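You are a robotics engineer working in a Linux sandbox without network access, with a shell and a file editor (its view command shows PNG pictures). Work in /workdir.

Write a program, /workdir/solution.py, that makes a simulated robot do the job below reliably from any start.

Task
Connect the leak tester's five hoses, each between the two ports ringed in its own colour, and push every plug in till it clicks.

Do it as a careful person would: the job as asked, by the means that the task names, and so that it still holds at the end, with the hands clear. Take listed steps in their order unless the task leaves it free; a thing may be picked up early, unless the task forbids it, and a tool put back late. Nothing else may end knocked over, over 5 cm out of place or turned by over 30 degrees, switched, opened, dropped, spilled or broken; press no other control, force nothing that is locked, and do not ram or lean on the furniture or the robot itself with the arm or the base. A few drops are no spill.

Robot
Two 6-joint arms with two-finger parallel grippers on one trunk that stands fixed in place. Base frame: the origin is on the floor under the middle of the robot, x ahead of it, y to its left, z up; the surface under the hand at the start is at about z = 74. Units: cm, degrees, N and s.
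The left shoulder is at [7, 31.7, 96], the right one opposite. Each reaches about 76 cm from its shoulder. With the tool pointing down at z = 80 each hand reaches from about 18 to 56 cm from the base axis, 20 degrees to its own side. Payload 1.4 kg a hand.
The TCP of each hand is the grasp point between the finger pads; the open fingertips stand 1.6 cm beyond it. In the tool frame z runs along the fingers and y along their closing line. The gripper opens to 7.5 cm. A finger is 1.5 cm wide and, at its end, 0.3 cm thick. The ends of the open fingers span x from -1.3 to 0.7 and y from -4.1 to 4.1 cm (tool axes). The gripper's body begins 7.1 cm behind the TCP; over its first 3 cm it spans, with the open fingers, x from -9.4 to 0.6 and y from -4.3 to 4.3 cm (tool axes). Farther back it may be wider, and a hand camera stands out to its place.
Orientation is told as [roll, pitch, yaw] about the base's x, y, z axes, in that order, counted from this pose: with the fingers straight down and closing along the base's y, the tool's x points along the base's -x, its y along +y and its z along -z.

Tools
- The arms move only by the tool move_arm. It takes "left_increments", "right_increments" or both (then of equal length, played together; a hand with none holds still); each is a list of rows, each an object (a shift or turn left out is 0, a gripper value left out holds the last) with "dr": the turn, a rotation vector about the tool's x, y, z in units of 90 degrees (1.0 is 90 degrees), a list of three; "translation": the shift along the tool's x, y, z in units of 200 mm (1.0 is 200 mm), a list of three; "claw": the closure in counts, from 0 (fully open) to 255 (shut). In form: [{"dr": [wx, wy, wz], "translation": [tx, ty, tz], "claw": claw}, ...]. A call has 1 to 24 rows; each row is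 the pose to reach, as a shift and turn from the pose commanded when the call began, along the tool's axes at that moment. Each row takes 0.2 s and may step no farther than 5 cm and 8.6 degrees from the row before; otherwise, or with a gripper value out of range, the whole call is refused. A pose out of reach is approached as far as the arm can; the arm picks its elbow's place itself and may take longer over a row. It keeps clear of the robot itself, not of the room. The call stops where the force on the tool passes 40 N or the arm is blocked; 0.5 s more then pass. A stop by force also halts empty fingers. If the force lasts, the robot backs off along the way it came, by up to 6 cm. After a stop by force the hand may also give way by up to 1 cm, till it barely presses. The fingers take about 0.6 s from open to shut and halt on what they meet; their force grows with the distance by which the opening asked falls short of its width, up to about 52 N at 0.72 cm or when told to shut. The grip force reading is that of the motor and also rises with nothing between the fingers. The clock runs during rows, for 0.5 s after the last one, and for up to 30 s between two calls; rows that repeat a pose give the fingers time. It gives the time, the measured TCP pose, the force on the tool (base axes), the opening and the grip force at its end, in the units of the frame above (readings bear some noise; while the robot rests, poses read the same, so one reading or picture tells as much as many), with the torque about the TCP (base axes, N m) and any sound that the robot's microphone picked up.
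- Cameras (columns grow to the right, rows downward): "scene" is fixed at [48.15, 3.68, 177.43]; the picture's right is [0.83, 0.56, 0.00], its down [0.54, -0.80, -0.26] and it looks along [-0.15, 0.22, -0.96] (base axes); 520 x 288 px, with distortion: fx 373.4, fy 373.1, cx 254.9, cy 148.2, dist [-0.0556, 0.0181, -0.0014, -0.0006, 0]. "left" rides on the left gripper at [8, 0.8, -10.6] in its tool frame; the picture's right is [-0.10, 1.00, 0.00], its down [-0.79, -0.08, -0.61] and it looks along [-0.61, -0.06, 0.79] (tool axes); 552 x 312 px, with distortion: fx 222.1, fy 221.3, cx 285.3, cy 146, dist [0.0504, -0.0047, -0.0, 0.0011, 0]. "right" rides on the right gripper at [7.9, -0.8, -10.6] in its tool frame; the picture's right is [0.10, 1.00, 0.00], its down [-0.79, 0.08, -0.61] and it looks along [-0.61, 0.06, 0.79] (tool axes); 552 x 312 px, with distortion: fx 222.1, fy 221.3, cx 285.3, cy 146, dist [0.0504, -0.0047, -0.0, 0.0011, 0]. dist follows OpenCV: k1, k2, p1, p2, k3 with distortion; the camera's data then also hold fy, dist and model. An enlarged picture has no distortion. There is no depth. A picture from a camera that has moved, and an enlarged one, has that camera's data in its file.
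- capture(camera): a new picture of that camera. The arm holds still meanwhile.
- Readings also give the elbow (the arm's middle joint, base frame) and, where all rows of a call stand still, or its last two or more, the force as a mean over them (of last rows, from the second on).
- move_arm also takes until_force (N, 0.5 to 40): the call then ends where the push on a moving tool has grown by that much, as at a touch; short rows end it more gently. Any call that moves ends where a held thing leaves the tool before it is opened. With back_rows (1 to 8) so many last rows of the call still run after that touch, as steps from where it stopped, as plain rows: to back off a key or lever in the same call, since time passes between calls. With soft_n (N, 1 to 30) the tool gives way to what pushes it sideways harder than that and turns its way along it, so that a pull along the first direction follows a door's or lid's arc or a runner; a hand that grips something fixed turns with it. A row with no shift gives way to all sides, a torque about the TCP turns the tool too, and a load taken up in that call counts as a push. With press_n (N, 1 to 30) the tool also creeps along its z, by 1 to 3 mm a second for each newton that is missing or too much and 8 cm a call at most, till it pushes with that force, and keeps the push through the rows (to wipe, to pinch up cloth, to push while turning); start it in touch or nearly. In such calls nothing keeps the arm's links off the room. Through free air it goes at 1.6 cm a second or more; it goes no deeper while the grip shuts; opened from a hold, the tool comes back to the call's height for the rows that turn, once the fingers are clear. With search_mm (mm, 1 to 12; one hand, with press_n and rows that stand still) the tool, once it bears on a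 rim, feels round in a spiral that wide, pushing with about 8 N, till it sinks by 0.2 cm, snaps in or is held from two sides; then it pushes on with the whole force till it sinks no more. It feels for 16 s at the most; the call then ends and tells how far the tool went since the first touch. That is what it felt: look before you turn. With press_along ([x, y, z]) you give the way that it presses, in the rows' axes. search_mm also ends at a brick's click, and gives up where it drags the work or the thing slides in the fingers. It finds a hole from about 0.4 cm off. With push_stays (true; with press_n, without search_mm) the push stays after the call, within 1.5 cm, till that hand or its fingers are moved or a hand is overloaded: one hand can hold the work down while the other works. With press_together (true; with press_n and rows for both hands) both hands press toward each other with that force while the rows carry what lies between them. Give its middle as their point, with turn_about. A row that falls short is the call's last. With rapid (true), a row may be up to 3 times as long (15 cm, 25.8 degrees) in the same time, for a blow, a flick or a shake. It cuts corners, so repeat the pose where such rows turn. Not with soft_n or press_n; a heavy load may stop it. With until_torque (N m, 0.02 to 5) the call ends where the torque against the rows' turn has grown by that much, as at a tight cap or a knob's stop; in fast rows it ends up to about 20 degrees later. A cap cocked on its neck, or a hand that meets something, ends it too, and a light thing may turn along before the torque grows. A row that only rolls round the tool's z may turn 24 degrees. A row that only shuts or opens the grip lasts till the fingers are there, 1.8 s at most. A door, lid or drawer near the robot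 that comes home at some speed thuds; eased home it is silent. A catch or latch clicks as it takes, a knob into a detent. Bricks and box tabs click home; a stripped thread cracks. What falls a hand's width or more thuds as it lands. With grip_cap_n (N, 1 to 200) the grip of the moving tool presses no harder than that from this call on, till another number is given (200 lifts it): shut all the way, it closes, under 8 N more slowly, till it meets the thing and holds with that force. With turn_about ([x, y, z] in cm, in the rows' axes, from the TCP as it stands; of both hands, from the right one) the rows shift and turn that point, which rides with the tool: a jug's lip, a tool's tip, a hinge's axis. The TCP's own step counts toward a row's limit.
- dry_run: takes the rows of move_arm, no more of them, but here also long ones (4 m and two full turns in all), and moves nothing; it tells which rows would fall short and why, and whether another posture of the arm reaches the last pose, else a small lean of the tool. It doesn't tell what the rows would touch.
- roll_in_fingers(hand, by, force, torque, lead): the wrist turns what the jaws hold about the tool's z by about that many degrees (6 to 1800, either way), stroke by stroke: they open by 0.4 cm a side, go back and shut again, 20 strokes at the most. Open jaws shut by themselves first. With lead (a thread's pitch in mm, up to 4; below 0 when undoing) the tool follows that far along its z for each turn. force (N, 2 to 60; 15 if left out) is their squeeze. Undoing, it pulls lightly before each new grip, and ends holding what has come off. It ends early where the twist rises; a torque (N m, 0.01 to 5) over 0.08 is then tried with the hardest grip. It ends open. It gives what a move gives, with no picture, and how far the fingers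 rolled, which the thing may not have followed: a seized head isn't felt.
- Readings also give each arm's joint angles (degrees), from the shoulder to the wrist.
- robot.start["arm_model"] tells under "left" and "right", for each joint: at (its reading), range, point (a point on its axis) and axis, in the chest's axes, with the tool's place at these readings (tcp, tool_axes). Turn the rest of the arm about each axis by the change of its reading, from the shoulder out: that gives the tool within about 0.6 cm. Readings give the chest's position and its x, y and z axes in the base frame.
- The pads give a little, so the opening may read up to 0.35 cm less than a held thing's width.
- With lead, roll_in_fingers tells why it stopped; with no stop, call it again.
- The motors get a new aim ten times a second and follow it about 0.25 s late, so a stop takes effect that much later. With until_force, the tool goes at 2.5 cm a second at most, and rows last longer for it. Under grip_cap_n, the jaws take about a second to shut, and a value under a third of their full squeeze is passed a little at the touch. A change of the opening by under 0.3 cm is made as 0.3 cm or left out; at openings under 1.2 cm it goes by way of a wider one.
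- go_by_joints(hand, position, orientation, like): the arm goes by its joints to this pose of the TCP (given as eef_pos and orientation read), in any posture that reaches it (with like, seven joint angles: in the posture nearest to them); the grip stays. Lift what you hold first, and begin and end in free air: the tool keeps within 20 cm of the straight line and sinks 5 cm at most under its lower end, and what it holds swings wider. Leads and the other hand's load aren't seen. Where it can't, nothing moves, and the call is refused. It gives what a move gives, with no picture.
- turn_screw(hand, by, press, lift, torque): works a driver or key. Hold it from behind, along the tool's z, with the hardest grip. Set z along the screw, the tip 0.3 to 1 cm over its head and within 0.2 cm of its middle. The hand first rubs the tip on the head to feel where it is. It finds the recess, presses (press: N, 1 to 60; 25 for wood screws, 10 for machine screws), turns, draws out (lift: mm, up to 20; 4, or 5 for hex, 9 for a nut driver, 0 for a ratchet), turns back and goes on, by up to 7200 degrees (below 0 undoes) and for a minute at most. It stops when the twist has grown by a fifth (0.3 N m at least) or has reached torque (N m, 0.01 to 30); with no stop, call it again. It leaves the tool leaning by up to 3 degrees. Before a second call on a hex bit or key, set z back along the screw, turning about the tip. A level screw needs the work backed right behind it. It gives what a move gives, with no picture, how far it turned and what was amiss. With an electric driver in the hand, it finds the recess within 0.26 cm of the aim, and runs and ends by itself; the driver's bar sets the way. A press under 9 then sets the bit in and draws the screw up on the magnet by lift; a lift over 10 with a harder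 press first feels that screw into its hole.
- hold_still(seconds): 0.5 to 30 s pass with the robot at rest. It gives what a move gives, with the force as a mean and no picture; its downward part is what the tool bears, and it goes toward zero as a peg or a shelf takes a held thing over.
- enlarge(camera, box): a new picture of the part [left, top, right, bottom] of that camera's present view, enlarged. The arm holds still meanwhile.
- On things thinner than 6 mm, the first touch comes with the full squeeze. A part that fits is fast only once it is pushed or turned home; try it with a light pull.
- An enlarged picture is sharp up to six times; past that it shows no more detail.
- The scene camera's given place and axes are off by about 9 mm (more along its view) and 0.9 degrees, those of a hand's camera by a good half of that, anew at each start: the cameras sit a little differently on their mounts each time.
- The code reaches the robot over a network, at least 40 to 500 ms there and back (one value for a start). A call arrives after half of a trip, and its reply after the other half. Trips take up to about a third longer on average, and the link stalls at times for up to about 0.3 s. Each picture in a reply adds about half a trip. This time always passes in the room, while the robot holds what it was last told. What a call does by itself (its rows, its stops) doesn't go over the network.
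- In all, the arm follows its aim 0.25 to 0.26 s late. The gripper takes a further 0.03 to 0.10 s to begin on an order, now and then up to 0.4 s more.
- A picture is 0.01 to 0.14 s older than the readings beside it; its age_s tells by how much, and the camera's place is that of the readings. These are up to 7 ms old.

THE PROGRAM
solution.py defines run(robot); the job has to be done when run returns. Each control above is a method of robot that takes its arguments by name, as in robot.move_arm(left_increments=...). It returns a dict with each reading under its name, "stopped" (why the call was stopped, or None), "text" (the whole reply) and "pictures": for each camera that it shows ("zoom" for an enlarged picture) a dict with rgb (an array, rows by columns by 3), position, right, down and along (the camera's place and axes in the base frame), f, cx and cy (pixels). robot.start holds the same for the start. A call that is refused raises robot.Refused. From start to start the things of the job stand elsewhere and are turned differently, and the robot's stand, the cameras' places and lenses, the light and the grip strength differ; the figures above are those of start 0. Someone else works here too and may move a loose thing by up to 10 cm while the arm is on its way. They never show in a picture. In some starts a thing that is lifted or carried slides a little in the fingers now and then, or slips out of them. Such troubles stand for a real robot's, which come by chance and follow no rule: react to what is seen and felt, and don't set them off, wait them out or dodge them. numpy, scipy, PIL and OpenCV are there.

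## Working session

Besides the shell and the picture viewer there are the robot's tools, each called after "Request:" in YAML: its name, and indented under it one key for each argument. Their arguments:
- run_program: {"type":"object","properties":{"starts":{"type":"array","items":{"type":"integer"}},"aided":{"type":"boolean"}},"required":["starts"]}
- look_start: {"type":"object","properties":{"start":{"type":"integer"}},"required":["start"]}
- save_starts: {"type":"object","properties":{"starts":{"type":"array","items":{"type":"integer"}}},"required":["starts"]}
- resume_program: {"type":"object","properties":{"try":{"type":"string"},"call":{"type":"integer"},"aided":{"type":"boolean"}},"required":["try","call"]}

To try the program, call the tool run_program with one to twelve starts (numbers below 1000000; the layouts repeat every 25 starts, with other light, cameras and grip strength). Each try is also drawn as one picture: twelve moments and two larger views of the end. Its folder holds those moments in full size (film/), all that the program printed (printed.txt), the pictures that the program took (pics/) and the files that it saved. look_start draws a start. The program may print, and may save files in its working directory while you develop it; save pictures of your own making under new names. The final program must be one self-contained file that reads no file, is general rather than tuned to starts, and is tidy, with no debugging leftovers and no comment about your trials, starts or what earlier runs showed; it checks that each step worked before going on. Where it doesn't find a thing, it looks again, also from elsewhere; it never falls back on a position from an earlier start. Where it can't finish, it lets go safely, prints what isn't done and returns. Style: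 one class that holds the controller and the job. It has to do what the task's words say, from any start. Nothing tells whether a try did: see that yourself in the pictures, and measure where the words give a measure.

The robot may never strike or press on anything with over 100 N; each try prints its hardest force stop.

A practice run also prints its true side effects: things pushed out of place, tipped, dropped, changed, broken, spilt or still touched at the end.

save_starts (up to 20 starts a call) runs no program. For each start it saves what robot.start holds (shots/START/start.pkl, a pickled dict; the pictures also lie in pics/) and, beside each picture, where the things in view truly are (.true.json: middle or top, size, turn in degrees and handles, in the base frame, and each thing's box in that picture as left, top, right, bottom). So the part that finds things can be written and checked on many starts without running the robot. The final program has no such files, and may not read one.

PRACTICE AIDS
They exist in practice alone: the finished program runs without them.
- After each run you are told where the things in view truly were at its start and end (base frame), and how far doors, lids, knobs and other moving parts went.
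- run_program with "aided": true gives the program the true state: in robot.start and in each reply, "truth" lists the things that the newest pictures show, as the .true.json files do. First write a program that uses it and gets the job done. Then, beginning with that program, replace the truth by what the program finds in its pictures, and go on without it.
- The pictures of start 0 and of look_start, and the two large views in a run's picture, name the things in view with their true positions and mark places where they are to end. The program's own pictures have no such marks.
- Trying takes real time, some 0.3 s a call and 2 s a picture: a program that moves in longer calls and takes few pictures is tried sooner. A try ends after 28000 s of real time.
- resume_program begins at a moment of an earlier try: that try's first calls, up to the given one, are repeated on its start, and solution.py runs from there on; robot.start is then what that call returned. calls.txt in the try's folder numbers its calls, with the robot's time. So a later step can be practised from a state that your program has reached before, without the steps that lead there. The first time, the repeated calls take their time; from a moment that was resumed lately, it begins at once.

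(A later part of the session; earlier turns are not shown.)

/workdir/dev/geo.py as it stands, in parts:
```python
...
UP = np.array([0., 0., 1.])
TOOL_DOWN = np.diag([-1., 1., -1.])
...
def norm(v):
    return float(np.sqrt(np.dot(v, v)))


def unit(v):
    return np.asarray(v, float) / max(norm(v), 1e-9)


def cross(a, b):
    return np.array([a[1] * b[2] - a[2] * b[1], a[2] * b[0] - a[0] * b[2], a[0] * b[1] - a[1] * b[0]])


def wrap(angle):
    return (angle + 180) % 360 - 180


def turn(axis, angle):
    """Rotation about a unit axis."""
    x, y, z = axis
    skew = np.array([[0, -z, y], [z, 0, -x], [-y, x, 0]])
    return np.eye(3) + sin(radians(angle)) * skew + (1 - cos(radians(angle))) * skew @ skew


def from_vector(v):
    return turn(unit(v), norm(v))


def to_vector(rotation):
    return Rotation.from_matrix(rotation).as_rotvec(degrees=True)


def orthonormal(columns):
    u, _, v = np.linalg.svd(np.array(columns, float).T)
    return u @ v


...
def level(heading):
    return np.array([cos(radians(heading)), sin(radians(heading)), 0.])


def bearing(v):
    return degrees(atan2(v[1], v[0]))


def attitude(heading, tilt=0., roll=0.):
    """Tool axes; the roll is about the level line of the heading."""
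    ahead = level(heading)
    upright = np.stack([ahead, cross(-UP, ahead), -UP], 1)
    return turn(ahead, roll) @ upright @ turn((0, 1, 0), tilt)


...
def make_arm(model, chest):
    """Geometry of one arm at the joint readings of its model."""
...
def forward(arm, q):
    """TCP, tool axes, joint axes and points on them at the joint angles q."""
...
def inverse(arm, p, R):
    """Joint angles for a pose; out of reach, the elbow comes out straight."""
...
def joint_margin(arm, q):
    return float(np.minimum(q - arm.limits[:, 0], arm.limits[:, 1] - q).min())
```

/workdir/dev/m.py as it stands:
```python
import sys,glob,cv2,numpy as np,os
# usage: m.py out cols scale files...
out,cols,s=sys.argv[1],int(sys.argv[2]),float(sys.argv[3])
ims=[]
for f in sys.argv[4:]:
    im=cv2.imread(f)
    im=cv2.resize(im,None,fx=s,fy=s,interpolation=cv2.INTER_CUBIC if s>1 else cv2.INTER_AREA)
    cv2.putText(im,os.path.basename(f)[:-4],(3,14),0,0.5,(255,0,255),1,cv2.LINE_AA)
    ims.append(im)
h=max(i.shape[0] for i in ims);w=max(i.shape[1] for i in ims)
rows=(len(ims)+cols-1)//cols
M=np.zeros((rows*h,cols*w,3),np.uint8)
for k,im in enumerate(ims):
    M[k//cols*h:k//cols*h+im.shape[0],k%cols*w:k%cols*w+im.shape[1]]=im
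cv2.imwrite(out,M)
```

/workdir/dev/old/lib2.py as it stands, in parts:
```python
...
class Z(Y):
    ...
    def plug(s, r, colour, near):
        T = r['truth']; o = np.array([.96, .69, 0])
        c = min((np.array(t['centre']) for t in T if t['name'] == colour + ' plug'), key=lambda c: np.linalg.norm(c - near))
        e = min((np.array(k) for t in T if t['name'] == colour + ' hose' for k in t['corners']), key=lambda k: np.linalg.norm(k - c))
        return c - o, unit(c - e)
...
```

```bash
cd /workdir/dev && cat > x2.py <<'E'
import pickle
np.set_printoptions(precision=2, suppress=True, linewidth=170)
def run(robot):
    st = robot.start; out = open('log.txt', 'w')
    side = 'left'
    arm = make_arm(st['arm_model'][side], np.array([0, 0, 96.]))
    def pose(r): return np.array(r[side + '_eef_pos']), Rotation.from_euler('xyz', r[side + '_orientation'], degrees=True).as_matrix() @ TOOL_DOWN
    S = SimpleNamespace(); tip = np.array([0, 0, 4.])
    def sync(p, R):
        r = robot.go_by_joints(hand=side, position=list(p), orientation=list(Rotation.from_matrix(R @ TOOL_DOWN).as_euler('xyz', degrees=True)))
        S.p, S.R = p, R; S.q = inverse(arm, *pose(r))
    def drive(*qs):
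        q0 = inverse(arm, S.p, S.R); rows = []
        for q, n in qs:
            for k in range(n):
                p, R = forward(arm, q0 + (q - q0) * (k + 1) / n)[:2]
                rows.append(dict(dr=list(to_vector(S.R.T @ R) / 90), translation=list(S.R.T @ (p - S.p) / 20)))
            q0 = q
        r = robot.move_arm(**{side + '_increments': rows}); S.p, S.R = p, R; S.q = inverse(arm, *pose(r))
    def at(q): p, R = forward(arm, q)[:2]; return p + R @ tip
    sync(np.array([32, 34, 90.]), attitude(180, -10))
    D = np.array([.28, .6, .38, .18, .32, .3]); rng = np.random.default_rng(0)
    for name in 'ABCD':
        E = []
        for k in range(10):
            P = np.array([32, 34, 88.]) + rng.uniform(-2, 2, 3); R = attitude(180, -10)
            drive((inverse(arm, P + [0, 0, 4] + rng.uniform(-2, 2, 3), R), 4))
            goal = inverse(arm, P, R); b = np.zeros(6); s = np.zeros(6); e = []
            for i in range(5):
                err = goal - S.q
                if name == 'A':
                    if i: b += err
                    drive((goal + b, 1 if i else 4))
                if name == 'B':
                    new = np.where(abs(err) > .12, np.sign(err), s * .8)
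                    if i: b += np.where(abs(err) > .12, .5 * err, 0)
                    s = new; drive((goal + b + s * D, 1 if i else 4))
                if name == 'C':
                    if i: b += err * .8
                    w = D * [1, 1, -1, 1, 1, 1]
                    drive((goal + b + 3 * w, 1 if i else 4), (goal + b - 2.3 * w, 1), (goal + b + 1.8 * w, 1), (goal + b - 1.3 * w, 1), (goal + b + w, 1), (goal + b, 1))
                if name == 'D':
                    if i: b += err * (1 if i == 1 else .7)
                    back = inverse(arm, P + [0, 0, 1.5], R) - goal
                    back = np.where(back < 0, -1, 1) * np.maximum(abs(back), 2 * D + .6)
                    drive((goal + b + back, 1 if i else 4), (goal + b + back, 1), (goal + b, 3))
                e.append(at(S.q) - at(goal))
            E.append(e)
        E = np.array(E)
        print(name, 'rms xy', np.sqrt((E[..., :2] ** 2).sum(2).mean(0)), 'z', np.sqrt((E[..., 2] ** 2).mean(0)), 'best', np.sort(np.linalg.norm(E[..., :2], axis=2).min(1)), file=out)
    out.close()
E
cat geo.py x2.py > ../solution.py
```

```text
(no output)
```

Request:
run_program:
  starts: [2,14]
  aided: true

```text
start 2: the program ran to its end; ended at 359 s after 241 calls; force stops 0; side effects: none; picture: runs/023_start2/film.png
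truly, at the start (base frame, cm): blue hose middle [51.1, 45.2, 74.4]; blue plug middle [51.8, 61.5, 74.7], turned 178.0 degrees; blue plug middle [50.6, 28.9, 74.7], turned -1.0 degrees; red hose middle [67.5, 36.1, 74.7]; red plug middle [69.6, 52.3, 74.7], turned -13.0 degrees; red plug middle [66.6, 19.8, 74.7], turned -179.0 degrees; white hose middle [67.7, 47.8, 74.4]; white plug middle [61.8, 63.1, 74.7], turned 19.0 degrees; white plug middle [73.5, 32.6, 74.7], turned -159.0 degrees; green hose middle [57.2, 23.4, 74.4]; green plug middle [54.6, 39.5, 74.7], turned 4.0 degrees; green plug middle [61.8, 7.8, 74.7], turned -159.0 degrees; yellow hose middle [61.9, 14.9, 74.4]; yellow plug middle [56.8, 30.4, 74.7], turned -162.0 degrees; yellow plug middle [67.6, -0.4, 74.7], turned 20.0 degrees; leak tester middle [35.2, 33.7, 76.8], turned -90.0 degrees
truly, at the end (base frame, cm): blue hose middle [51.1, 45.2, 74.4]; blue plug middle [51.8, 61.5, 74.7], turned 178.0 degrees; blue plug middle [50.6, 28.9, 74.7], turned -1.0 degrees; red hose middle [67.5, 36.1, 74.7]; red plug middle [69.6, 52.3, 74.7], turned -13.0 degrees; red plug middle [66.6, 19.8, 74.7], turned -179.0 degrees; white hose middle [67.7, 47.8, 74.4]; white plug middle [61.8, 63.1, 74.7], turned 19.0 degrees; white plug middle [73.5, 32.6, 74.7], turned -159.0 degrees; green hose middle [57.2, 23.4, 74.4]; green plug middle [54.6, 39.5, 74.7], turned 4.0 degrees; green plug middle [61.8, 7.8, 74.7], turned -159.0 degrees; yellow hose middle [61.9, 14.9, 74.4]; yellow plug middle [56.8, 30.4, 74.7], turned -162.0 degrees; yellow plug middle [67.6, -0.4, 74.7], turned 20.0 degrees; leak tester middle [35.2, 33.7, 76.8], turned -90.0 degrees

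start 14: the program ran to its end; ended at 355 s after 241 calls; force stops 0; side effects: none; picture: runs/023_start14/film.png
truly, at the start (base frame, cm): blue hose middle [58.5, 49.7, 74.4]; blue plug middle [57.9, 65.9, 74.7], turned 3.0 degrees; blue plug middle [59.1, 33.4, 74.7], turned -178.0 degrees; red hose middle [65.4, 39.8, 74.4]; red plug middle [62.4, 55.8, 74.7], turned 11.0 degrees; red plug middle [68.4, 23.8, 74.7], turned -170.0 degrees; white hose middle [71.2, 48.1, 74.4]; white plug middle [68.3, 64.1, 74.7], turned 11.0 degrees; white plug middle [74.1, 32.0, 74.7], turned -174.0 degrees; green hose middle [57.3, 9.5, 74.4]; green plug middle [56.4, 25.8, 74.7], turned 4.0 degrees; green plug middle [58.3, -6.8, 74.7], turned 179.0 degrees; yellow hose middle [60.0, 2.5, 74.4]; yellow plug middle [58.9, 18.7, 74.7], turned 4.0 degrees; yellow plug middle [60.9, -13.8, 74.7], turned -177.0 degrees; hand nut middle [45.8, -29.2, 90.9], turned -90.0 degrees
truly, at the end (base frame, cm): blue hose middle [58.5, 49.7, 74.4]; blue plug middle [57.9, 65.9, 74.7], turned 3.0 degrees; blue plug middle [59.1, 33.4, 74.7], turned -178.0 degrees; red hose middle [65.4, 39.8, 74.4]; red plug middle [62.4, 55.8, 74.7], turned 11.0 degrees; red plug middle [68.4, 23.8, 74.7], turned -170.0 degrees; white hose middle [71.2, 48.1, 74.4]; white plug middle [68.3, 64.1, 74.7], turned 11.0 degrees; white plug middle [74.1, 32.0, 74.7], turned -174.0 degrees; green hose middle [57.3, 9.5, 74.4]; green plug middle [56.4, 25.8, 74.7], turned 4.0 degrees; green plug middle [58.3, -6.8, 74.7], turned 179.0 degrees; yellow hose middle [60.0, 2.5, 74.4]; yellow plug middle [58.9, 18.7, 74.7], turned 4.0 degrees; yellow plug middle [60.9, -13.8, 74.7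], turned -177.0 degrees; leak tester middle [41.3, 35.3, 76.8], turned -88.0 degrees
```

```bash
cd /workdir; cat runs/023_start*/log.txt
```

```text
A rms xy [0.21 0.13 0.11 0.12 0.09] z [0.28 0.07 0.13 0.1  0.09] best [0.01 0.01 0.01 0.02 0.02 0.03 0.04 0.04 0.05 0.06]
B rms xy [0.19 0.09 0.12 0.07 0.07] z [0.14 0.09 0.08 0.06 0.06] best [0.02 0.03 0.03 0.03 0.04 0.05 0.06 0.06 0.06 0.07]
C rms xy [0.1  0.08 0.1  0.09 0.09] z [0.11 0.06 0.05 0.06 0.05] best [0.02 0.02 0.02 0.02 0.04 0.04 0.05 0.05 0.06 0.06]
D rms xy [0.17 0.12 0.08 0.1  0.1 ] z [0.29 0.08 0.08 0.04 0.06] best [0.02 0.02 0.03 0.03 0.04 0.05 0.05 0.06 0.07 0.07]
A rms xy [0.24 0.1  0.12 0.13 0.12] z [0.33 0.09 0.15 0.14 0.1 ] best [0.02 0.02 0.03 0.03 0.04 0.06 0.07 0.08 0.1  0.1 ]
B rms xy [0.2  0.13 0.11 0.12 0.17] z [0.15 0.11 0.13 0.08 0.14] best [0.02 0.02 0.03 0.05 0.06 0.08 0.08 0.08 0.11 0.15]
C rms xy [0.13 0.11 0.12 0.11 0.08] z [0.08 0.09 0.06 0.06 0.07] best [0.01 0.02 0.03 0.03 0.04 0.06 0.06 0.07 0.07 0.08]
D rms xy [0.26 0.16 0.12 0.11 0.12] z [0.39 0.1  0.1  0.08 0.07] best [0.   0.03 0.03 0.03 0.06 0.06 0.07 0.07 0.07 0.1 ]
```

```bash
cd /workdir/dev && cat > parts.py <<'E'


# ------------------------------------------------------ the things and the hand

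COLOURS = ('red', 'yellow', 'green', 'blue', 'white')
MANIFOLD, BLOCKS = 0, 1

# The tester's frame starts at the middle port of the manifold; x runs towards the blocks.
PITCH = 7.
PORTS = {(row, k): np.array([7.5 * row, PITCH * (k - 2), 1. * row]) for row in (MANIFOLD, BLOCKS) for k in range(5)}
RING_RADIUS = 1.61
PORT_HEIGHT = 4.6
CHAMBER_RADIUS, CHAMBER_AXIS, CAP_FACE = 1.4, -2., 20.1
# Boxes: x from, x to, y from, y to, top.
TESTER_BOXES = np.array([(-3, 20.6, -21.8, 18.2, -3.4), (-2.2, 2.2, -21.8, 17.5, 0)]
                        + [(5.3, 9.7, y - 2.2, y + 2.2, 1) for y in PITCH * np.arange(-2, 3)]
                        + [(9.7, CAP_FACE, y - 1.4, y + 1.4, -.6) for y in PITCH * np.arange(-2, 3)])
SHELF_BOX = np.array([(-30, 16., -43.2, 43.2, 86.)])

# Places on a plug are told by their distance from its tip.
SLEEVE_RADIUS, SLEEVE_FRONT, SLEEVE_REAR, NIPPLE_RADIUS, PLUG_LENGTH = .7, 1.2, 3.85, .39, 4.6
SLEEVE_MIDDLE = (SLEEVE_FRONT + SLEEVE_REAR) / 2
GRIP_PLACE = 2.9
PAD = np.array([-.3, 0, 1.])

NOMINAL_TABLE = 74.
JOINT_STIFFNESS = np.array([80., 80, 80, 10, 10, 10])
JOINT_FRICTION = np.array([.28, .6, .38, .18, .32, .3])


def hand_points(opening):
    """Points on the fingers, the gripper's body and the camera, in tool axes."""
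    points = [(x, side * (opening / 2 + thick), 1.6 - back)
              for back in (0, .7, 1.5, 2.5, 4, 6) for x in (-.9 - .9 * back, -.3 - .4 * back, .4)
              for thick in (0, .3 + .34 * back) for side in (-1, 1)]
    points += product((-9.4, -6, -3, .6), (-4.3, 0, 4.3), (-7.1, -10.1))
    points += product((6.5, 9.5), (-2, 2), (-9, -12))
    return np.array(points)


def tops(boxes, points, margin):
    """Height of the highest box under each point."""
    x, y = points[:, :1], points[:, 1:2]
    over = (x > boxes[:, 0] - margin) & (x < boxes[:, 1] + margin) & (y > boxes[:, 2] - margin) & (y < boxes[:, 3] + margin)
    return np.where(over, boxes[:, 4], -np.inf).max(1)
E
cat > see.py <<'E'


# ---------------------------------------------------------------- pictures

def project(view, points):
    local = (points - view.origin) @ view.axes
    return view.centre + view.f * local[..., :2] / np.maximum(local[..., 2:], .1)


def rays(view, pixels):
    local = (np.asarray(pixels, float) - view.centre) / view.f
    return np.concatenate([local, np.ones_like(local[..., :1])], -1) @ view.axes.T


def on_plane(view, pixels, height):
    way = rays(view, pixels)
    return view.origin + way * (height - view.origin[2]) / np.minimum(way[..., 2:], -.05)


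def sample(image, pixels):
    flat = np.asarray(pixels, np.float32).reshape(-1, pixels.shape[-2], 2)
    values = cv2.remap(image, flat, None, cv2.INTER_LINEAR, borderMode=cv2.BORDER_REPLICATE)
    return values.reshape(pixels.shape[:-1] + image.shape[2:])


def in_frame(view, pixels, margin=2):
    return ((pixels > margin) & (pixels < np.array(view.rgb.shape[1::-1]) - 1 - margin)).all(-1)


def tint(rgb, colour):
    """How strongly each pixel shows a colour; white is told by brightness."""
    r, g, b = np.moveaxis(rgb, -1, 0)
    if colour == 'white':
        return np.minimum(np.minimum(r, g), b) / 255
    excess = {'red': r - np.maximum(g, b), 'yellow': np.minimum(r, g) - b, 'green': g - np.maximum(r, b), 'blue': b - r}
    return excess[colour] / (r + g + b + 30)


def name_colour(rgb):
    hue, saturation, _ = cv2.cvtColor(np.float32([[rgb]]) / 255, cv2.COLOR_RGB2HSV)[0, 0]
    if saturation < .22:
        return 'white'
    return 'red' if hue < 22 or hue > 330 else 'yellow' if hue < 75 else 'green' if hue < 180 else 'blue'


def find_edges(image, pixels, normals, reach):
    """Offset along each normal to the sharpest step, and that step's slope per pixel.

    In a grey image only steps that fall along the normal count.
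    """
    steps = np.arange(-np.ceil(reach) - 1, np.ceil(reach) + 1.1, .5)
    profiles = sample(image, pixels[:, None] + normals[:, None] * steps[:, None])
    slope = 2 * ndimage.gaussian_filter1d(profiles, 1.6, axis=1, order=1, mode='nearest')
    slope = np.linalg.norm(slope, axis=2) if slope.ndim == 3 else np.maximum(-slope, 0)
    best = 1 + np.argmax((slope * np.exp(-.5 * (steps / reach) ** 2))[:, 1:-1], 1)
    before, peak, after = (slope[np.arange(len(best)), best + k] for k in (-1, 0, 1))
    shift = np.clip((after - before) / np.maximum(4 * peak - 2 * (before + after), 1e-6), -1, 1)
    return steps[best] + shift / 2, peak


def spot_rings(rgb):
    """Colour and ellipse of each ring that shows whole."""
    smooth = cv2.GaussianBlur(rgb, (0, 0), .7)
    levels = dict(red=(.13, .08), yellow=(.13, .09, .18), green=(.06, .035), blue=(.13, .08, .18), white=(.55, .45, .65, .35, .75))
    rings = []
    for colour in COLOURS:
        strength = tint(smooth, colour)
        for least in levels[colour]:
            contours, tree = cv2.findContours(np.uint8(strength > least), cv2.RETR_CCOMP, cv2.CHAIN_APPROX_NONE)
            for k, contour in enumerate(contours):
                if tree[0, k, 3] >= 0 or tree[0, k, 2] < 0 or len(contour) < 16:
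                    continue
                area = cv2.contourArea(contour)
                middle, (a, b), angle = cv2.fitEllipse(contour)
                if area < 40 or min(a, b) < .3 * max(a, b) or abs(4 * area / (np.pi * a * b) - 1) > .06:
                    continue
                hole = max(cv2.contourArea(contours[j]) for j in np.flatnonzero(tree[0, :, 3] == k))
                if not .08 < hole / area < .45 or any(norm(np.subtract(middle, other[0])) < 4 for _, other in rings):
                    continue
                inside = cv2.drawContours(np.zeros(strength.shape, np.uint8), [contour], 0, 1, -1) > 0
                if name_colour(np.median(smooth[inside & (strength > least)], 0)) == colour:
                    rings.append((colour, (middle, (a, b), angle)))
    return rings


def ring_middle(view, pixels):
    """Middle of the level ring whose rim shows at these pixels, and the share of them that fit."""
    way = rays(view, pixels)
    flat = way[:, :2] / -way[:, 2:]
    weight = np.ones(len(flat))
    for _ in range(8):
        fit = np.linalg.lstsq(np.c_[2 * flat, np.ones(len(flat))] * weight[:, None], (flat ** 2).sum(1) * weight, rcond=None)[0]
        radius = np.sqrt(max(fit[2] + fit[:2] @ fit[:2], 1e-9))
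        miss = np.abs(np.linalg.norm(flat - fit[:2], axis=1) / radius - 1)
        weight = 1 / (1 + (miss / max(2 * np.median(miss), .005)) ** 2)
    return view.origin + RING_RADIUS / radius * np.r_[fit[:2], -1], np.mean(miss < .04)


def find_rings(view):
    """Colour and middle of each whole ring in a view."""
    found = []
    around = np.linspace(0, 2 * np.pi, 40, endpoint=False)
    for colour, (middle, (a, b), angle) in spot_rings(view.rgb):
        spokes = np.c_[a / 2 * np.cos(around), b / 2 * np.sin(around)] @ turn(UP, angle)[:2, :2].T
        normals = spokes / np.linalg.norm(spokes, axis=1)[:, None]
        offsets, _ = find_edges(view.rgb, middle + spokes, normals, 2)
        rim = middle + spokes + normals * offsets[:, None]
        if rays(view, rim)[:, 2].max() < -.2:
            place, share = ring_middle(view, rim)
            if share > .6:
                found.append((colour, place))
    return found


def fit_tester(rings):
    """Origin, yaw and port colours of the tester, if the rings show enough of it."""
    if len(rings) < 8:
        return None
    places = np.array([place for _, place in rings])
    middle = places.mean(0)
    along = np.linalg.svd((places - middle)[:, :2])[2][0]
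    yaw = wrap(2 * (bearing(along) - 90)) / 2
    local = (places - middle) @ turn(UP, yaw)
    keys = [(int(x > (local[:, 0].min() + local[:, 0].max()) / 2), round(4 * (y - local[:, 1].min()) / np.ptp(local[:, 1])))
            for x, y, _ in local]
    colours = dict(zip(keys, (colour for colour, _ in rings)))
    for row in (MANIFOLD, BLOCKS):
        missing = [key for key in PORTS if key[0] == row and key not in colours]
        unused = set(COLOURS) - {colour for key, colour in colours.items() if key[0] == row}
        if len(missing) != len(unused) or len(missing) > 1:
            return None
        colours.update(zip(missing, unused))
    model = np.array([PORTS[key] for key in keys]) @ turn(UP, yaw).T
    origin = (places - model).mean(0)
    if len(set(keys)) < len(keys) or np.abs(places - model - origin)[:, :2].max() > 2.5:
        return None
    return origin, yaw, {(key[0], colour): key for key, colour in colours.items()}
E
cat > core.py <<'E'


class HoseJob:
    """Drives one arm, sees through its camera and does the job."""

    def __init__(self, robot):
        self.robot = robot
        self.reply = robot.start
        self.side = None
        self.tester = None
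        self.ports = {}
        self.table = NOMINAL_TABLE
        self.seated = set()
        self.plugs = {colour: [] for colour in COLOURS}

    # ------------------------------------------------------------- the arm

    def use_arm(self, side):
        self.side = side
        self.arm = make_arm(self.robot.start['arm_model'][side], np.array(self.robot.start['chest position']))
        self.offsets, self.mount = np.zeros(6), np.zeros(6)
        self.sag, self.travel_sense = np.zeros(6), np.zeros(6)
        self.claw = 0
        picture = self.robot.start['pictures'][side]
        self.lens = self.in_tool_axes(picture, self.robot.start)
        self.take_reply(self.reply)
        self.reset_command()

    def read_pose(self, reply):
        angles = reply[self.side + '_orientation']
        return np.array(reply[self.side + '_eef_pos']), Rotation.from_euler('xyz', angles, degrees=True).as_matrix() @ TOOL_DOWN

    def take_reply(self, reply):
        """Keeps a reply's readings: q as read, p and R as they truly are."""
        self.reply = reply
        self.q = inverse(self.arm, *self.read_pose(reply))
        self.p, self.R = forward(self.arm, self.q + self.offsets)[:2]
        self.opening = reply[self.side + '_opening']

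    def reset_command(self):
        """Makes the commanded pose known again: the arm is sent to where it is."""
        self.command = self.read_pose(self.reply)
        self.sag[:] = 0
        try:
            self.take_reply(self.robot.go_by_joints(
                hand=self.side, position=list(self.reply[self.side + '_eef_pos']),
                orientation=list(self.reply[self.side + '_orientation']), like=list(self.reply[self.side + '_joint angles'])))
        except self.robot.Refused as error:  #dbg
            say('reset refused', error)  #dbg
        except self.robot.Refused:
            pass

    def joints_for(self, p, R):
        return inverse(self.arm, p, R) - self.offsets

    def line_to(self, start, q, step):
        """Poses along a straight line from one set of joint readings to another."""
        first, last = forward(self.arm, start)[0], forward(self.arm, q)[0]
        count = int(max(norm(last - first) / step, np.abs(q - start).max() / 12)) + 1
        while True:
            poses = [(first + (last - first) * f, forward(self.arm, start + (q - start) * f)[1]) for f in np.linspace(0, 1, count + 1)]
            widest = max(norm(to_vector(a[1].T @ b[1])) for a, b in zip(poses, poses[1:]))
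            if widest < min(7, 2 + 2 * step):
                return poses[1:]
            count += 1 + count // 8

    def drive(self, *goals, step=4., **options):
        """Commands joint readings one after the other; a stop other than an asked one is an error."""
        poses, start = [], inverse(self.arm, *self.command)
        for q in goals:
            poses += self.line_to(start, q, step)
            start = q
        while poses:
            batch, poses = poses[:24], poses[24:]
            p, R = self.command
            rows = [dict(dr=list(to_vector(R.T @ b) / 90), translation=list(R.T @ (a - p) / 20), claw=self.claw) for a, b in batch]
            self.take_reply(self.robot.move_arm(**{self.side + '_increments': rows}, **options))
            self.command = batch[-1]
            self.trace('drive')  #dbg
            if self.reply['stopped']:
                reason = self.reply['stopped']
                self.reset_command()
                raise RuntimeError(f'the arm stopped: {reason}')

    def give_way(self, q, force, point):
        """How far the soft joints give when the tool presses with a force at a point."""
        _, _, axes, points = forward(self.arm, q + self.offsets)
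        return np.degrees(np.cross(axes, (point - points) / 100) @ force / JOINT_STIFFNESS)

    def go(self, p, R, via=(), step=4., push=None):
        """One move to a true pose, with the joints' friction, sag and give allowed for.

        push is a force to press with and its point.
        """
        goal = self.joints_for(p, R)
        stops = [self.joints_for(*pose) for pose in via]
        error = goal - (stops[-1] if stops else self.q)
        self.travel_sense = np.where(np.abs(error) > .12, np.sign(error), .8 * self.travel_sense)
        lead = self.sag + self.travel_sense * JOINT_FRICTION + (0 if push is None else self.give_way(goal, *push))
        self.drive(*[q + self.sag for q in stops], goal + lead, step=step)
        return goal - self.q

    def settle(self, p, R, tolerance=.15, tries=5, point=PAD, via=(), step=4.):
        """Moves through free air until a point of the tool is where it should be."""
        for _ in range(tries):
            error = self.go(p, R, via, step)
            via = ()
            miss = norm(self.p + self.R @ point - p - R @ point)
            if miss > 2.5:
                self.reset_command()
            elif miss < tolerance:
                return True
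            else:
                self.sag = np.clip(self.sag + np.where(np.abs(error) > .12, .6 * error, 0), -4, 4)
        return False

    def set_grip(self, opening, force=200):
        self.claw = int(np.clip(255 * (1 - opening / 7.5), 0, 255))
        rows = [dict(claw=self.claw)] * 3
        self.take_reply(self.robot.move_arm(**{self.side + '_increments': rows}, grip_cap_n=force))
        self.trace('grip')  #dbg

    # ------------------------------------------------------------ the room

    def on_tester(self, local):
        origin, yaw = self.tester
        return origin + np.asarray(local, float) @ turn(UP, yaw).T

    def tester_local(self, points):
        origin, yaw = self.tester
        return (points - origin) @ turn(UP, yaw)

    def clearance(self, points, margin=.3):
        """Height of each point over the table, the shelf, the tester and its seated plugs."""
        floor = np.maximum(self.table, tops(SHELF_BOX, points, 1.5))
        if self.tester:
            plugs = [(x - .7, x + .7, y - .7, y + .7, z + 4) for x, y, z in (PORTS[key] for key in self.seated)]
            boxes = np.array(list(TESTER_BOXES) + plugs)
            floor = np.maximum(floor, self.tester[0][2] + tops(boxes, self.tester_local(points), margin))
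        return points[:, 2] - floor

    def reachable(self, p, R, margin=3.):
        return joint_margin(self.arm, self.joints_for(p, R)) > margin

    def outward(self, p):
        """Heading from the arm's base to a point."""
        return bearing(p - self.arm.points[0])

    def raised(self, p, R, height):
        """The nearest pose within reach that has the pads at a height or above."""
        pad = p + R @ PAD
        away = level(self.outward(pad))
        for drop, back, lean in sorted(product((0, 3, 6, 10), (0, 3, 6, 10, 15), (0, 10, 20, 30)), key=lambda c: c[0] * 3 + c[1] + c[2] / 4):
            axes = turn(cross(away, UP), lean) @ R
            place = pad + UP * max(height - drop - pad[2], 0) - away * back - axes @ PAD
            if self.reachable(place, axes):
                return place, axes
        return p, R

    def travel(self, p, R, height=None, step=4., tolerance=2.5):
        """Goes up, across and down to a pose; over standing hoses it goes higher."""
        if height is None:
            height = self.table + 11
            if self.seated and min(self.tester_local(np.array([self.p, p]))[:, 0]) < 18:
                height = self.table + 22
        via = [self.raised(self.p, self.R, height), self.raised(p, R, height)]
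        return self.settle(p, R, tolerance, 4, via=via, step=step)

    # ---------------------------------------------------------- the camera

    def in_tool_axes(self, picture, reply):
        p, R = self.read_pose(reply)
        return SimpleNamespace(rgb=picture['rgb'].astype(np.float32), f=picture['f'], centre=np.array([picture['cx'], picture['cy']]),
                               origin=R.T @ (picture['position'] - p),
                               axes=R.T @ orthonormal([picture['right'], picture['down'], picture['along']]))

    def placed(self, shot, p, R, mount=None):
        """The view of a picture that was taken with the tool at a true pose."""
        mount = self.mount if mount is None else mount
        return SimpleNamespace(rgb=shot.rgb, f=shot.f, centre=shot.centre, shot=shot,
                               origin=p + R @ (shot.origin + mount[:3]), axes=R @ from_vector(mount[3:]) @ shot.axes)

    def look(self, target=None, width=None):
        """A picture without distortion: all of the view, or so many cm of it around a point."""
        size = np.array(self.lens.rgb.shape[1::-1])
        half, middle = size / 2, size / 2
        if target is not None:
            view = self.placed(self.lens, self.p, self.R)
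            depth = (target - view.origin) @ view.axes[:, 2]
            half = half * np.clip(view.f * width / depth / size[0], 1 / 6, 1)
            middle = np.clip(project(view, target), half, size - half)
        box = [int(round(v)) for v in np.r_[middle - half, middle + half]]
        picture = self.robot.enlarge(camera=self.side, box=box)
        self.seen(picture)  #dbg
        return self.placed(self.in_tool_axes(picture['pictures']['zoom'], self.reply), self.p, self.R)

    def viewpoint(self, target, wishes, room=3.):
        """The first wished pose (heading, tilt, roll, distance) that can show a point above the fingers."""
        for heading, tilt, roll, distance in wishes:
            R = attitude(heading, tilt, roll)
            p = target - R @ (self.lens.origin + distance * unit([-.36, 0, 1]))
            points = p + hand_points(self.opening) @ R.T
            near_body = norm((p + R @ self.lens.origin - self.arm.points[0])[:2]) < 13
            if self.reachable(p, R) and not near_body and self.clearance(points, 2).min() > room:
                return p, R
        return None

    # ---------------------------------------------------------- the tester

    def rest_pose(self, swung=50):
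        """High up, to the arm's own side."""
        heading = swung * np.sign(self.arm.points[0][1])
        R = attitude(heading + 180, -10)
        return np.r_[self.arm.points[0][:2] + 24 * level(heading)[:2], self.table + 30], R

    def search_tester(self):
        """Looks for the tester with this arm's camera, and turns towards any ring that it sees."""
        for swung in (0, -35, 35):
            heading = swung * np.sign(self.arm.points[0][1])
            pose = np.r_[self.arm.points[0][:2] + 31 * level(heading)[:2], self.table + 27], attitude(heading + 180, 25)
            for tilt in (25, 15, 35, 20):
                self.travel(*pose, height=self.table + 26)
                rings = [ring for ring in find_rings(self.look()) if abs(ring[1][2] - self.table - PORT_HEIGHT) < 6]
                found = fit_tester(rings)
                say('search', self.side, swung, len(rings), found)  #dbg
                if found:
                    self.tester, self.ports = found[:2], found[2]
                    return True
                if len(rings) < 2:
                    break
                middle = np.mean([place for _, place in rings], 0)
                pose = self.viewpoint(middle, [(180, t, 0, d) for t in (tilt, 35, 45) for d in (30, 34)]) or pose
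        return False

    def find_tester(self):
        """Picks the arm that has the tester in front of it and parks the other."""
        for side in ('left', 'right'):
            self.use_arm(side)
            self.travel(*self.rest_pose(), height=self.table + 28)
        for side in ('left', 'right'):
            self.use_arm(side)
            if self.search_tester() and self.tester[0][1] * self.arm.points[0][1] > 0:
                return
            self.travel(*self.rest_pose(), height=self.table + 28)
        raise RuntimeError('the tester was not found')

    def match_rings(self, rings, within):
        """Pairs seen rings with ports, by colour and by the shift that suits most of them."""
        pairs = [(self.ports[row, colour], place) for colour, place in rings for row in (MANIFOLD, BLOCKS)
                 if abs(place[2] - self.tester[0][2]) < 4]
        shifts = [(place - self.on_tester(PORTS[key]))[:2] for key, place in pairs]
        groups = [[pair for pair, other in zip(pairs, shifts) if norm(other - shift) < 2.5] for shift in shifts if norm(shift) < within]
        return max(groups, key=len, default=[])

    def calibrate(self):
        """Finds the joints' offsets, the camera's true seat and the tester's pose from views of the rings."""
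        sightings = []
        wishes = [(180, 25, 0), (180, 45, 0), (150, 20, 22), (110, 20, 0), (110, 0, -20), (150, 5, -20), (180, 0, 0),
                  (210, 5, 20), (250, 0, 20), (250, 20, 0), (210, 20, -22)]
        for heading, tilt, roll in wishes:
            pose = self.viewpoint(self.on_tester([3.75, 0, 0]), [(heading, tilt + more, roll, d) for more in (0, 10) for d in (25, 29)])
            if pose:
                self.settle(*pose, 2.5, 1, via=[self.raised(*pose, self.table + 14)])
                view = self.look()
                pairs = self.match_rings(find_rings(view), 6)
                say('calib', heading, tilt, roll, len(pairs))  #dbg
                if len(pairs) >= 3:
                    sightings.append((self.q, view.shot, [PORTS[key] for key, _ in pairs], project(view, np.array([p for _, p in pairs]))))
        if len(sightings) < 4:
            raise RuntimeError('too few views of the rings to calibrate the arm')
        origin = np.r_[self.tester[0][:2], self.table + PORT_HEIGHT]
        spread = np.array([.01, .6, .6, 2, 2, 2] + [.35] * 3 + [.5] * 3 + [9, 9, .3, 9])

        def misses(x):
            values, found = x * spread, [x]
            for q, shot, ports, pixels in sightings:
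                view = self.placed(shot, *forward(self.arm, q + values[:6])[:2], values[6:12])
                places = origin + values[12:15] + np.array(ports) @ turn(UP, self.tester[1] + values[15]).T
                found.append((project(view, places) - pixels).ravel() / (.008 * shot.f))
            return np.concatenate(found)

        fit = least_squares(misses, np.zeros(16), loss='soft_l1', f_scale=2)
        values = fit.x * spread
        self.offsets, self.mount = values[:6], values[6:12]
        self.tester = origin + values[12:15], self.tester[1] + values[15]
        self.table = self.tester[0][2] - PORT_HEIGHT
        self.take_reply(self.reply)
        say('calibrated', values[:12], self.tester, 'rms', np.std(fit.fun[16:]))  #dbg
E
cat > dbg.py <<'E'


import pickle, traceback, os
np.set_printoptions(precision=2, suppress=True, linewidth=200)
LOG = open('log.txt', 'w')
DATA = []
CALLS = [0]
def say(*a): print(*a, file=LOG, flush=True)
def _trace(self, tag):
    r = self.reply; heard = [l for l in r['text'].split('\n') if l.startswith('heard')]
    say('  .', tag, 't', r['clock'], 'pad', self.p + self.R @ PAD, 'lag', self.read_pose(r)[0] - self.command[0], 'op', self.opening, 'q', self.q.round(0), r['stopped'] or '', *heard)
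def _seen(self, r):
    self.npic = getattr(self, 'npic', 0) + 1
    self.truth = r.get('truth', [])
    say('  . pic', self.npic)
def _keep(self, tag, view, **more):
    d = dict(tag=tag, rgb=np.uint8(view.rgb), f=view.f, centre=view.centre, origin=view.origin, axes=view.axes, p=self.p, R=self.R, opening=self.opening,
             tester=self.tester, table=self.table, seated=set(self.seated), truth=getattr(self, 'truth', []), n=self.npic, **more)
    pickle.dump(d, open('data.pkl', 'ab'))
HoseJob.trace, HoseJob.seen, HoseJob.keep = _trace, _seen, _keep
E
cat > x3.py <<'E'
def run(robot):
    j = HoseJob(robot)
    j.find_tester(); j.calibrate()
    T = {}
    base = j.arm.points[0]
    for y in (-32, -8, 20):
        P = j.on_tester([32, y, -4]); h = j.outward(P) + 180
        pose = j.viewpoint(P, [(h, t, 0, d) for t in (-5, -15, -25) for d in (40, 44)])
        if not pose: say('no pose', y); continue
        j.travel(*pose); j.keep('survey', j.look(P, 50))
        for t in j.truth: T[t['name'], tuple(t['centre'])] = t
    seen = []
    for (name, c), t in sorted(T.items(), key=lambda k: k[0][1][1]):
        if not name.endswith('plug') or (name in seen and name != 'white plug'): continue
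        seen.append(name); P = np.array(c); h = j.outward(P) + 180
        pose = j.viewpoint(P, [(h, t, 0, d) for t in (15, 5, -5, -15, -25) for d in (20, 24)])
        if not pose: say('no pose', name); continue
        j.travel(*pose); j.keep('close', j.look(P, 20), name=name, true=c)
E
cat > mk.sh <<'E'
cd /workdir/dev; cat geo.py parts.py see.py $( [ -f plug.py ] && echo plug.py ) core.py $( [ -f job.py ] && echo job.py ) dbg.py $1 > ../solution.py; python3 -m py_compile ../solution.py
E
sh mk.sh x3.py
```

```text
(no output)
```

Request:
run_program:
  starts: [24,8]
  aided: true

```text
start 24: the program crashed; ended at 53 s after 30 calls; force stops 0; side effects: none; picture: runs/024_start24/film.png
truly, at the start (base frame, cm): blue hose middle [42.2, 53.6, 74.5]; blue plug middle [41.6, 69.9, 74.7], turned 2.0 degrees; blue plug middle [43.2, 37.4, 74.7], turned -172.0 degrees; red hose middle [40.7, 57.7, 74.6]; red plug middle [34.3, 72.7, 74.7], turned 19.0 degrees; red plug middle [48.6, 43.5, 74.7], turned -145.0 degrees; white hose middle [55.0, 52.6, 74.4]; white plug middle [58.2, 68.6, 74.7], turned -10.0 degrees; white plug middle [51.9, 36.6, 74.7], turned -8.0 degrees; green hose middle [40.4, 10.4, 74.4]; green plug middle [44.0, 26.3, 74.7], turned -12.0 degrees; green plug middle [36.9, -5.5, 74.7], turned 163.0 degrees; yellow hose middle [57.6, 17.8, 74.4]; yellow plug middle [57.7, 34.1, 74.7], turned 0.0 degrees; yellow plug middle [57.4, 1.5, 74.7], turned 179.0 degrees; leak tester middle [25.7, 35.4, 76.8], turned -86.0 degrees
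truly, at the end (base frame, cm): blue hose middle [42.2, 53.6, 74.5]; blue plug middle [41.6, 69.9, 74.7], turned 2.0 degrees; blue plug middle [43.2, 37.4, 74.7], turned -172.0 degrees; red hose middle [40.7, 57.7, 74.6]; red plug middle [34.3, 72.7, 74.7], turned 19.0 degrees; red plug middle [48.6, 43.5, 74.7], turned -145.0 degrees; white hose middle [55.0, 52.6, 74.4]; white plug middle [58.2, 68.6, 74.7], turned -10.0 degrees; white plug middle [51.9, 36.6, 74.7], turned -8.0 degrees; green hose middle [40.4, 10.4, 74.4]; green plug middle [44.0, 26.3, 74.7], turned -12.0 degrees; green plug middle [36.9, -5.5, 74.7], turned 163.0 degrees; yellow hose middle [57.6, 17.8, 74.4]; yellow plug middle [57.7, 34.1, 74.7], turned 0.0 degrees; yellow plug middle [57.4, 1.5, 74.7], turned 179.0 degrees; hand nut middle [30.8, -24.2, 90.9], turned -90.0 degrees
Traceback (most recent call last):
  File "solution.py", line 621, in run
    j.find_tester(); j.calibrate()
    ~~~~~~~~~~~~~^^
  File "solution.py", line 555, in find_tester
    raise RuntimeError('the tester was not found')
RuntimeError: the tester was not found

start 8: the program ran to its end; ended at 78 s after 52 calls; force stops 0; side effects: none; picture: runs/024_start8/film.png
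truly, at the start (base frame, cm): blue hose middle [60.0, -6.2, 74.4]; blue plug middle [60.0, 10.1, 74.7], turned 0.0 degrees; blue plug middle [60.0, -22.5, 74.7], turned 180.0 degrees; red hose middle [63.4, -7.4, 74.4]; red plug middle [63.4, 8.9, 74.7], turned 0.0 degrees; red plug middle [63.4, -23.7, 74.7], turned 180.0 degrees; white hose middle [72.3, -24.1, 74.8]; white plug middle [77.4, -8.8, 74.7], turned -12.0 degrees; white plug middle [64.3, -38.2, 74.7], turned 146.0 degrees; green hose middle [54.4, -46.8, 74.4]; green plug middle [57.4, -30.8, 74.7], turned -11.0 degrees; green plug middle [51.2, -62.8, 74.7], turned 169.0 degrees; yellow hose middle [73.5, -37.5, 74.4]; yellow plug middle [72.6, -21.3, 74.7], turned 7.0 degrees; yellow plug middle [72.3, -53.7, 74.7], turned 171.0 degrees; leak tester middle [42.6, -28.1, 76.9], turned -90.0 degrees
truly, at the end (base frame, cm): blue hose middle [60.0, -6.2, 74.4]; blue plug middle [60.0, 10.1, 74.7], turned 0.0 degrees; blue plug middle [60.0, -22.5, 74.7], turned 180.0 degrees; red hose middle [63.4, -7.4, 74.4]; red plug middle [63.4, 8.9, 74.7], turned 0.0 degrees; red plug middle [63.4, -23.7, 74.7], turned 180.0 degrees; white hose middle [72.3, -24.1, 74.8]; white plug middle [77.4, -8.8, 74.7], turned -12.0 degrees; white plug middle [64.3, -38.2, 74.7], turned 146.0 degrees; green hose middle [54.4, -46.8, 74.4]; green plug middle [57.4, -30.8, 74.7], turned -11.0 degrees; green plug middle [51.2, -62.8, 74.7], turned 169.0 degrees; yellow hose middle [73.5, -37.5, 74.4]; yellow plug middle [72.6, -21.3, 74.7], turned 7.0 degrees; yellow plug middle [72.3, -53.7, 74.7], turned 171.0 degrees; leak tester middle [42.6, -28.1, 76.9], turned -90.0 degrees
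```

```bash
cd /workdir; grep -v '^  \.' runs/024_start*/log.txt | cut -c1-220; python3 dev/m.py tmp/a.png 5 0.7 $(ls runs/024_start24/pics/*.png | grep -v /000)
```

```text
runs/024_start24/log.txt:search left 0 0 None
runs/024_start24/log.txt:search left -35 0 None
runs/024_start24/log.txt:search left 35 0 None
runs/024_start24/log.txt:search right 0 0 None
runs/024_start24/log.txt:search right -35 2 None
runs/024_start24/log.txt:search right -35 2 None
runs/024_start24/log.txt:search right -35 2 None
runs/024_start24/log.txt:search right -35 2 None
runs/024_start24/log.txt:search right 35 0 None
runs/024_start8/log.txt:search left 0 1 None
runs/024_start8/log.txt:search left -35 4 None
runs/024_start8/log.txt:search left -35 3 None
runs/024_start8/log.txt:search left -35 4 None
runs/024_start8/log.txt:search left -35 4 None
runs/024_start8/log.txt:search left 35 0 None
runs/024_start8/log.txt:search right 0 10 (array([ 32.9 , -26.69,  79.49]), 1.9881203148312352, {(1, 'red'): (1, 3), (0, 'red'): (0, 4), (1, 'yellow'): (1, 1), (0, 'yellow'): (0, 3), (1, 'green'): (1, 4), (0, 'green'): (
runs/024_start8/log.txt:calib 110 20 0 4
runs/024_start8/log.txt:calib 110 0 -20 6
runs/024_start8/log.txt:calib 150 5 -20 7
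runs/024_start8/log.txt:calib 180 0 0 10
runs/024_start8/log.txt:calib 210 5 20 7
runs/024_start8/log.txt:calib 250 0 20 6
runs/024_start8/log.txt:calib 250 20 0 7
runs/024_start8/log.txt:calibrated [ 0.    0.31  0.27 -0.02 -0.73  2.23 -0.42  0.14  0.45  0.11 -0.08  0.07] (array([ 33.31, -25.9 ,  78.7 ]), np.float64(-0.4775073215763004)) rms 0.267433752894244
runs/024_start8/log.txt:no pose yellow plug
runs/024_start8/log.txt:no pose white plug
```

View /workdir/tmp/a.png

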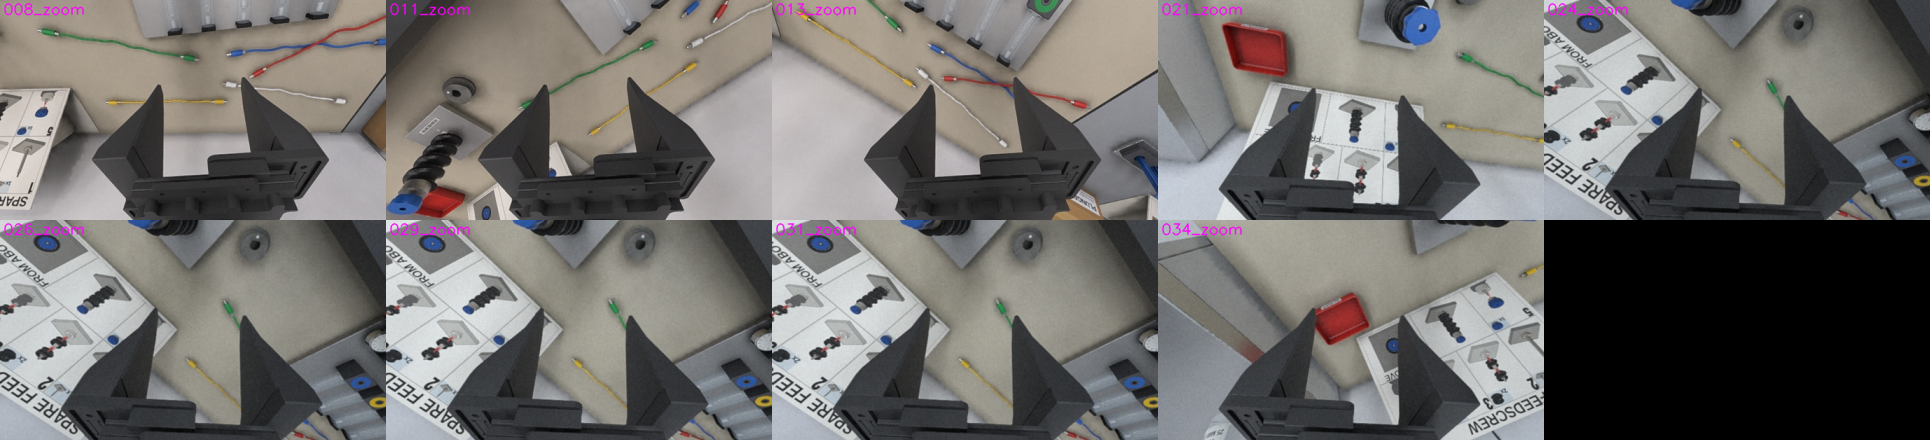

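```bash
cd /workdir; python3 - <<'E'
import re
s=open('dev/core.py').read()
a=s.index("    def search_tester(self):");b=s.index("    def find_tester(self):")
s=s[:a]+'''    def search_tester(self, swung):
        """Looks for the tester with this arm's camera, and turns towards any rings on its side."""
        base = self.arm.points[0]
        heading = swung * np.sign(base[1])
        pose = np.r_[base[:2] + 20 * level(heading)[:2], self.table + 23], attitude(heading + 180, 10)
        for shift, tilts in ((0, (10, 20, 30)), (-3, (20, 30, 10)), (2, (0, 10, 20)), (0, ())):
            self.travel(*pose)
            rings = [ring for ring in find_rings(self.look()) if abs(ring[1][2] - self.table - PORT_HEIGHT) < 5]
            found = fit_tester(rings)
            say('search', self.side, swung, len(rings), found and found[:2])  #dbg
            if found:
                self.tester, self.ports = found[:2], found[2]
                return True
            if len(rings) < 2 or np.mean([place[1] for _, place in rings]) / base[1] < .3:
                break
            middle = np.mean([place for _, place in rings], 0) + [shift, 0, 0]
            pose = self.viewpoint(middle, [(180, t, 0, d) for d in (29, 26, 23, 20) for t in tilts], 9) or pose
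        return False

'''+s[b:]
s=s.replace('''        for side in ('left', 'right'):
            self.use_arm(side)
            if self.search_tester() and self.tester[0][1] * self.arm.points[0][1] > 0:
                return
''','''        for swung, side in product((0, -25, 25), ('left', 'right')):
            self.use_arm(side)
            if self.search_tester(swung):
                return
''')
s=s.replace("[(heading, tilt + more, roll, d) for more in (0, 10) for d in (25, 29)]","[(heading, tilt + more, roll, d) for more in (0, 10, -10) for d in (25, 21)]").replace("(180, 25, 0), (180, 45, 0),","(180, 15, 0), (180, 35, 0),")
open('dev/core.py','w').write(s)
E
sh dev/mk.sh x3.py; python3 dev/m.py tmp/a.png 3 1.1 $(ls runs/024_start8/pics/*.png | tail -7); grep '^  \. dr' runs/024_start8/log.txt | tail -22
```

```text
  . drive t 16.5 pad [31.43 12.47 97.73] lag [-0.31  0.2  -2.08] op 7.5 q [ 40.  24.  76.  88. 102.   9.] 
  . drive t 19.7 pad [31.46 12.48 97.7 ] lag [-0.28  0.21 -2.11] op 7.5 q [ 40.  24.  75.  88. 102.   8.] 
  . drive t 22.9 pad [31.53 12.44 97.64] lag [-0.21  0.17 -2.17] op 7.5 q [ 40.  25.  75.  88. 102.   8.] 
  . drive t 26.2 pad [31.46 12.51 97.63] lag [-0.28  0.24 -2.18] op 7.5 q [ 40.  25.  76.  88. 102.   9.] 
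  . drive t 31.2 pad [31.5  47.56 97.63] lag [-0.24 -0.19 -2.18] op 7.5 q [-40.  25.  75.  88.  78.  -9.] 
  . drive t 34.2 pad [21.73 48.86 97.21] lag [-0.4   0.04 -5.99] op 7.5 q [-65. -18. 122.  55.  67. -10.] 
  . drive t 36.4 pad [ 21.77  48.67 102.86] lag [-0.07 -0.15 -0.13] op 7.5 q [-50.  -5.  95.  80.  90.   0.] 
  . drive t 40.1 pad [ 36.67 -29.92  99.84] lag [-0.66  0.07  0.04] op 7.5 q [ 0. 20. 75. 87. 90.  0.] 
  . drive t 43.6 pad [ 41.99 -29.91  91.75] lag [2.87 0.   1.16] op 7.5 q [-15.  16. 104.  51.  68.  53.] 
  . drive t 46.0 pad [ 33.43 -27.48  90.93] lag [-0.06  0.    0.14] op 7.5 q [ -9. -10. 131.  42.  80.  63.] 
  . drive t 48.5 pad [ 35.59 -29.76  90.8 ] lag [-0.14  0.08  0.04] op 7.5 q [-14.  14. 107.  59.  70.  16.] 
  . drive t 50.7 pad [ 36.36 -25.81  91.35] lag [-0.09 -0.04  0.11] op 7.5 q [ 7. 18. 97. 65. 90.  7.] 
  . drive t 52.9 pad [ 34.97 -21.95  90.49] lag [-0.01  0.07  0.23] op 7.5 q [ 27.  19. 100.  64. 110.  -1.] 
  . drive t 55.4 pad [ 32.03 -25.1   90.31] lag [-0.07  0.04  0.  ] op 7.5 q [ 26.  -7. 130.  44. 105. -45.] 
  . drive t 57.4 pad [ 37.12 -22.63  90.77] lag [-0.12  0.05  0.14] op 7.5 q [ 26.  31.  86.  78. 104. -43.] 
  . drive t 62.0 pad [ 51.02 -50.74  96.32] lag [-0.14 -0.06  0.41] op 7.5 q [-25.  36.  59.  59.  91.  -2.] 
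  . drive t 64.2 pad [ 49.54 -32.25  95.67] lag [-0.03  0.03 -0.25] op 7.5 q [-3. 22. 82. 52. 91. -1.] 
  . drive t 66.6 pad [ 50.53 -11.37  96.23] lag [-0.04 -0.06  0.29] op 7.5 q [23. 32. 66. 56. 91. -1.] 
  . drive t 70.4 pad [ 49.54 -60.48  85.6 ] lag [0.06 0.1  0.39] op 7.5 q [-35.  62.  36.  66.  91.  -2.] 
  . drive t 73.2 pad [ 62.72 -37.24  81.71] lag [ 0.21 -0.08  0.71] op 7.5 q [-7. 62. 47. 46. 91. -1.] 
  . drive t 75.6 pad [ 61.49 -23.03  81.84] lag [0.08 0.1  0.81] op 7.5 q [ 7. 56. 57. 41. 91. -1.] 
  . drive t 77.5 pad [ 59.37 -21.95  81.94] lag [-0.05 -0.15  0.36] op 7.5 q [ 9. 66. 35. 63. 91. -1.] 
```

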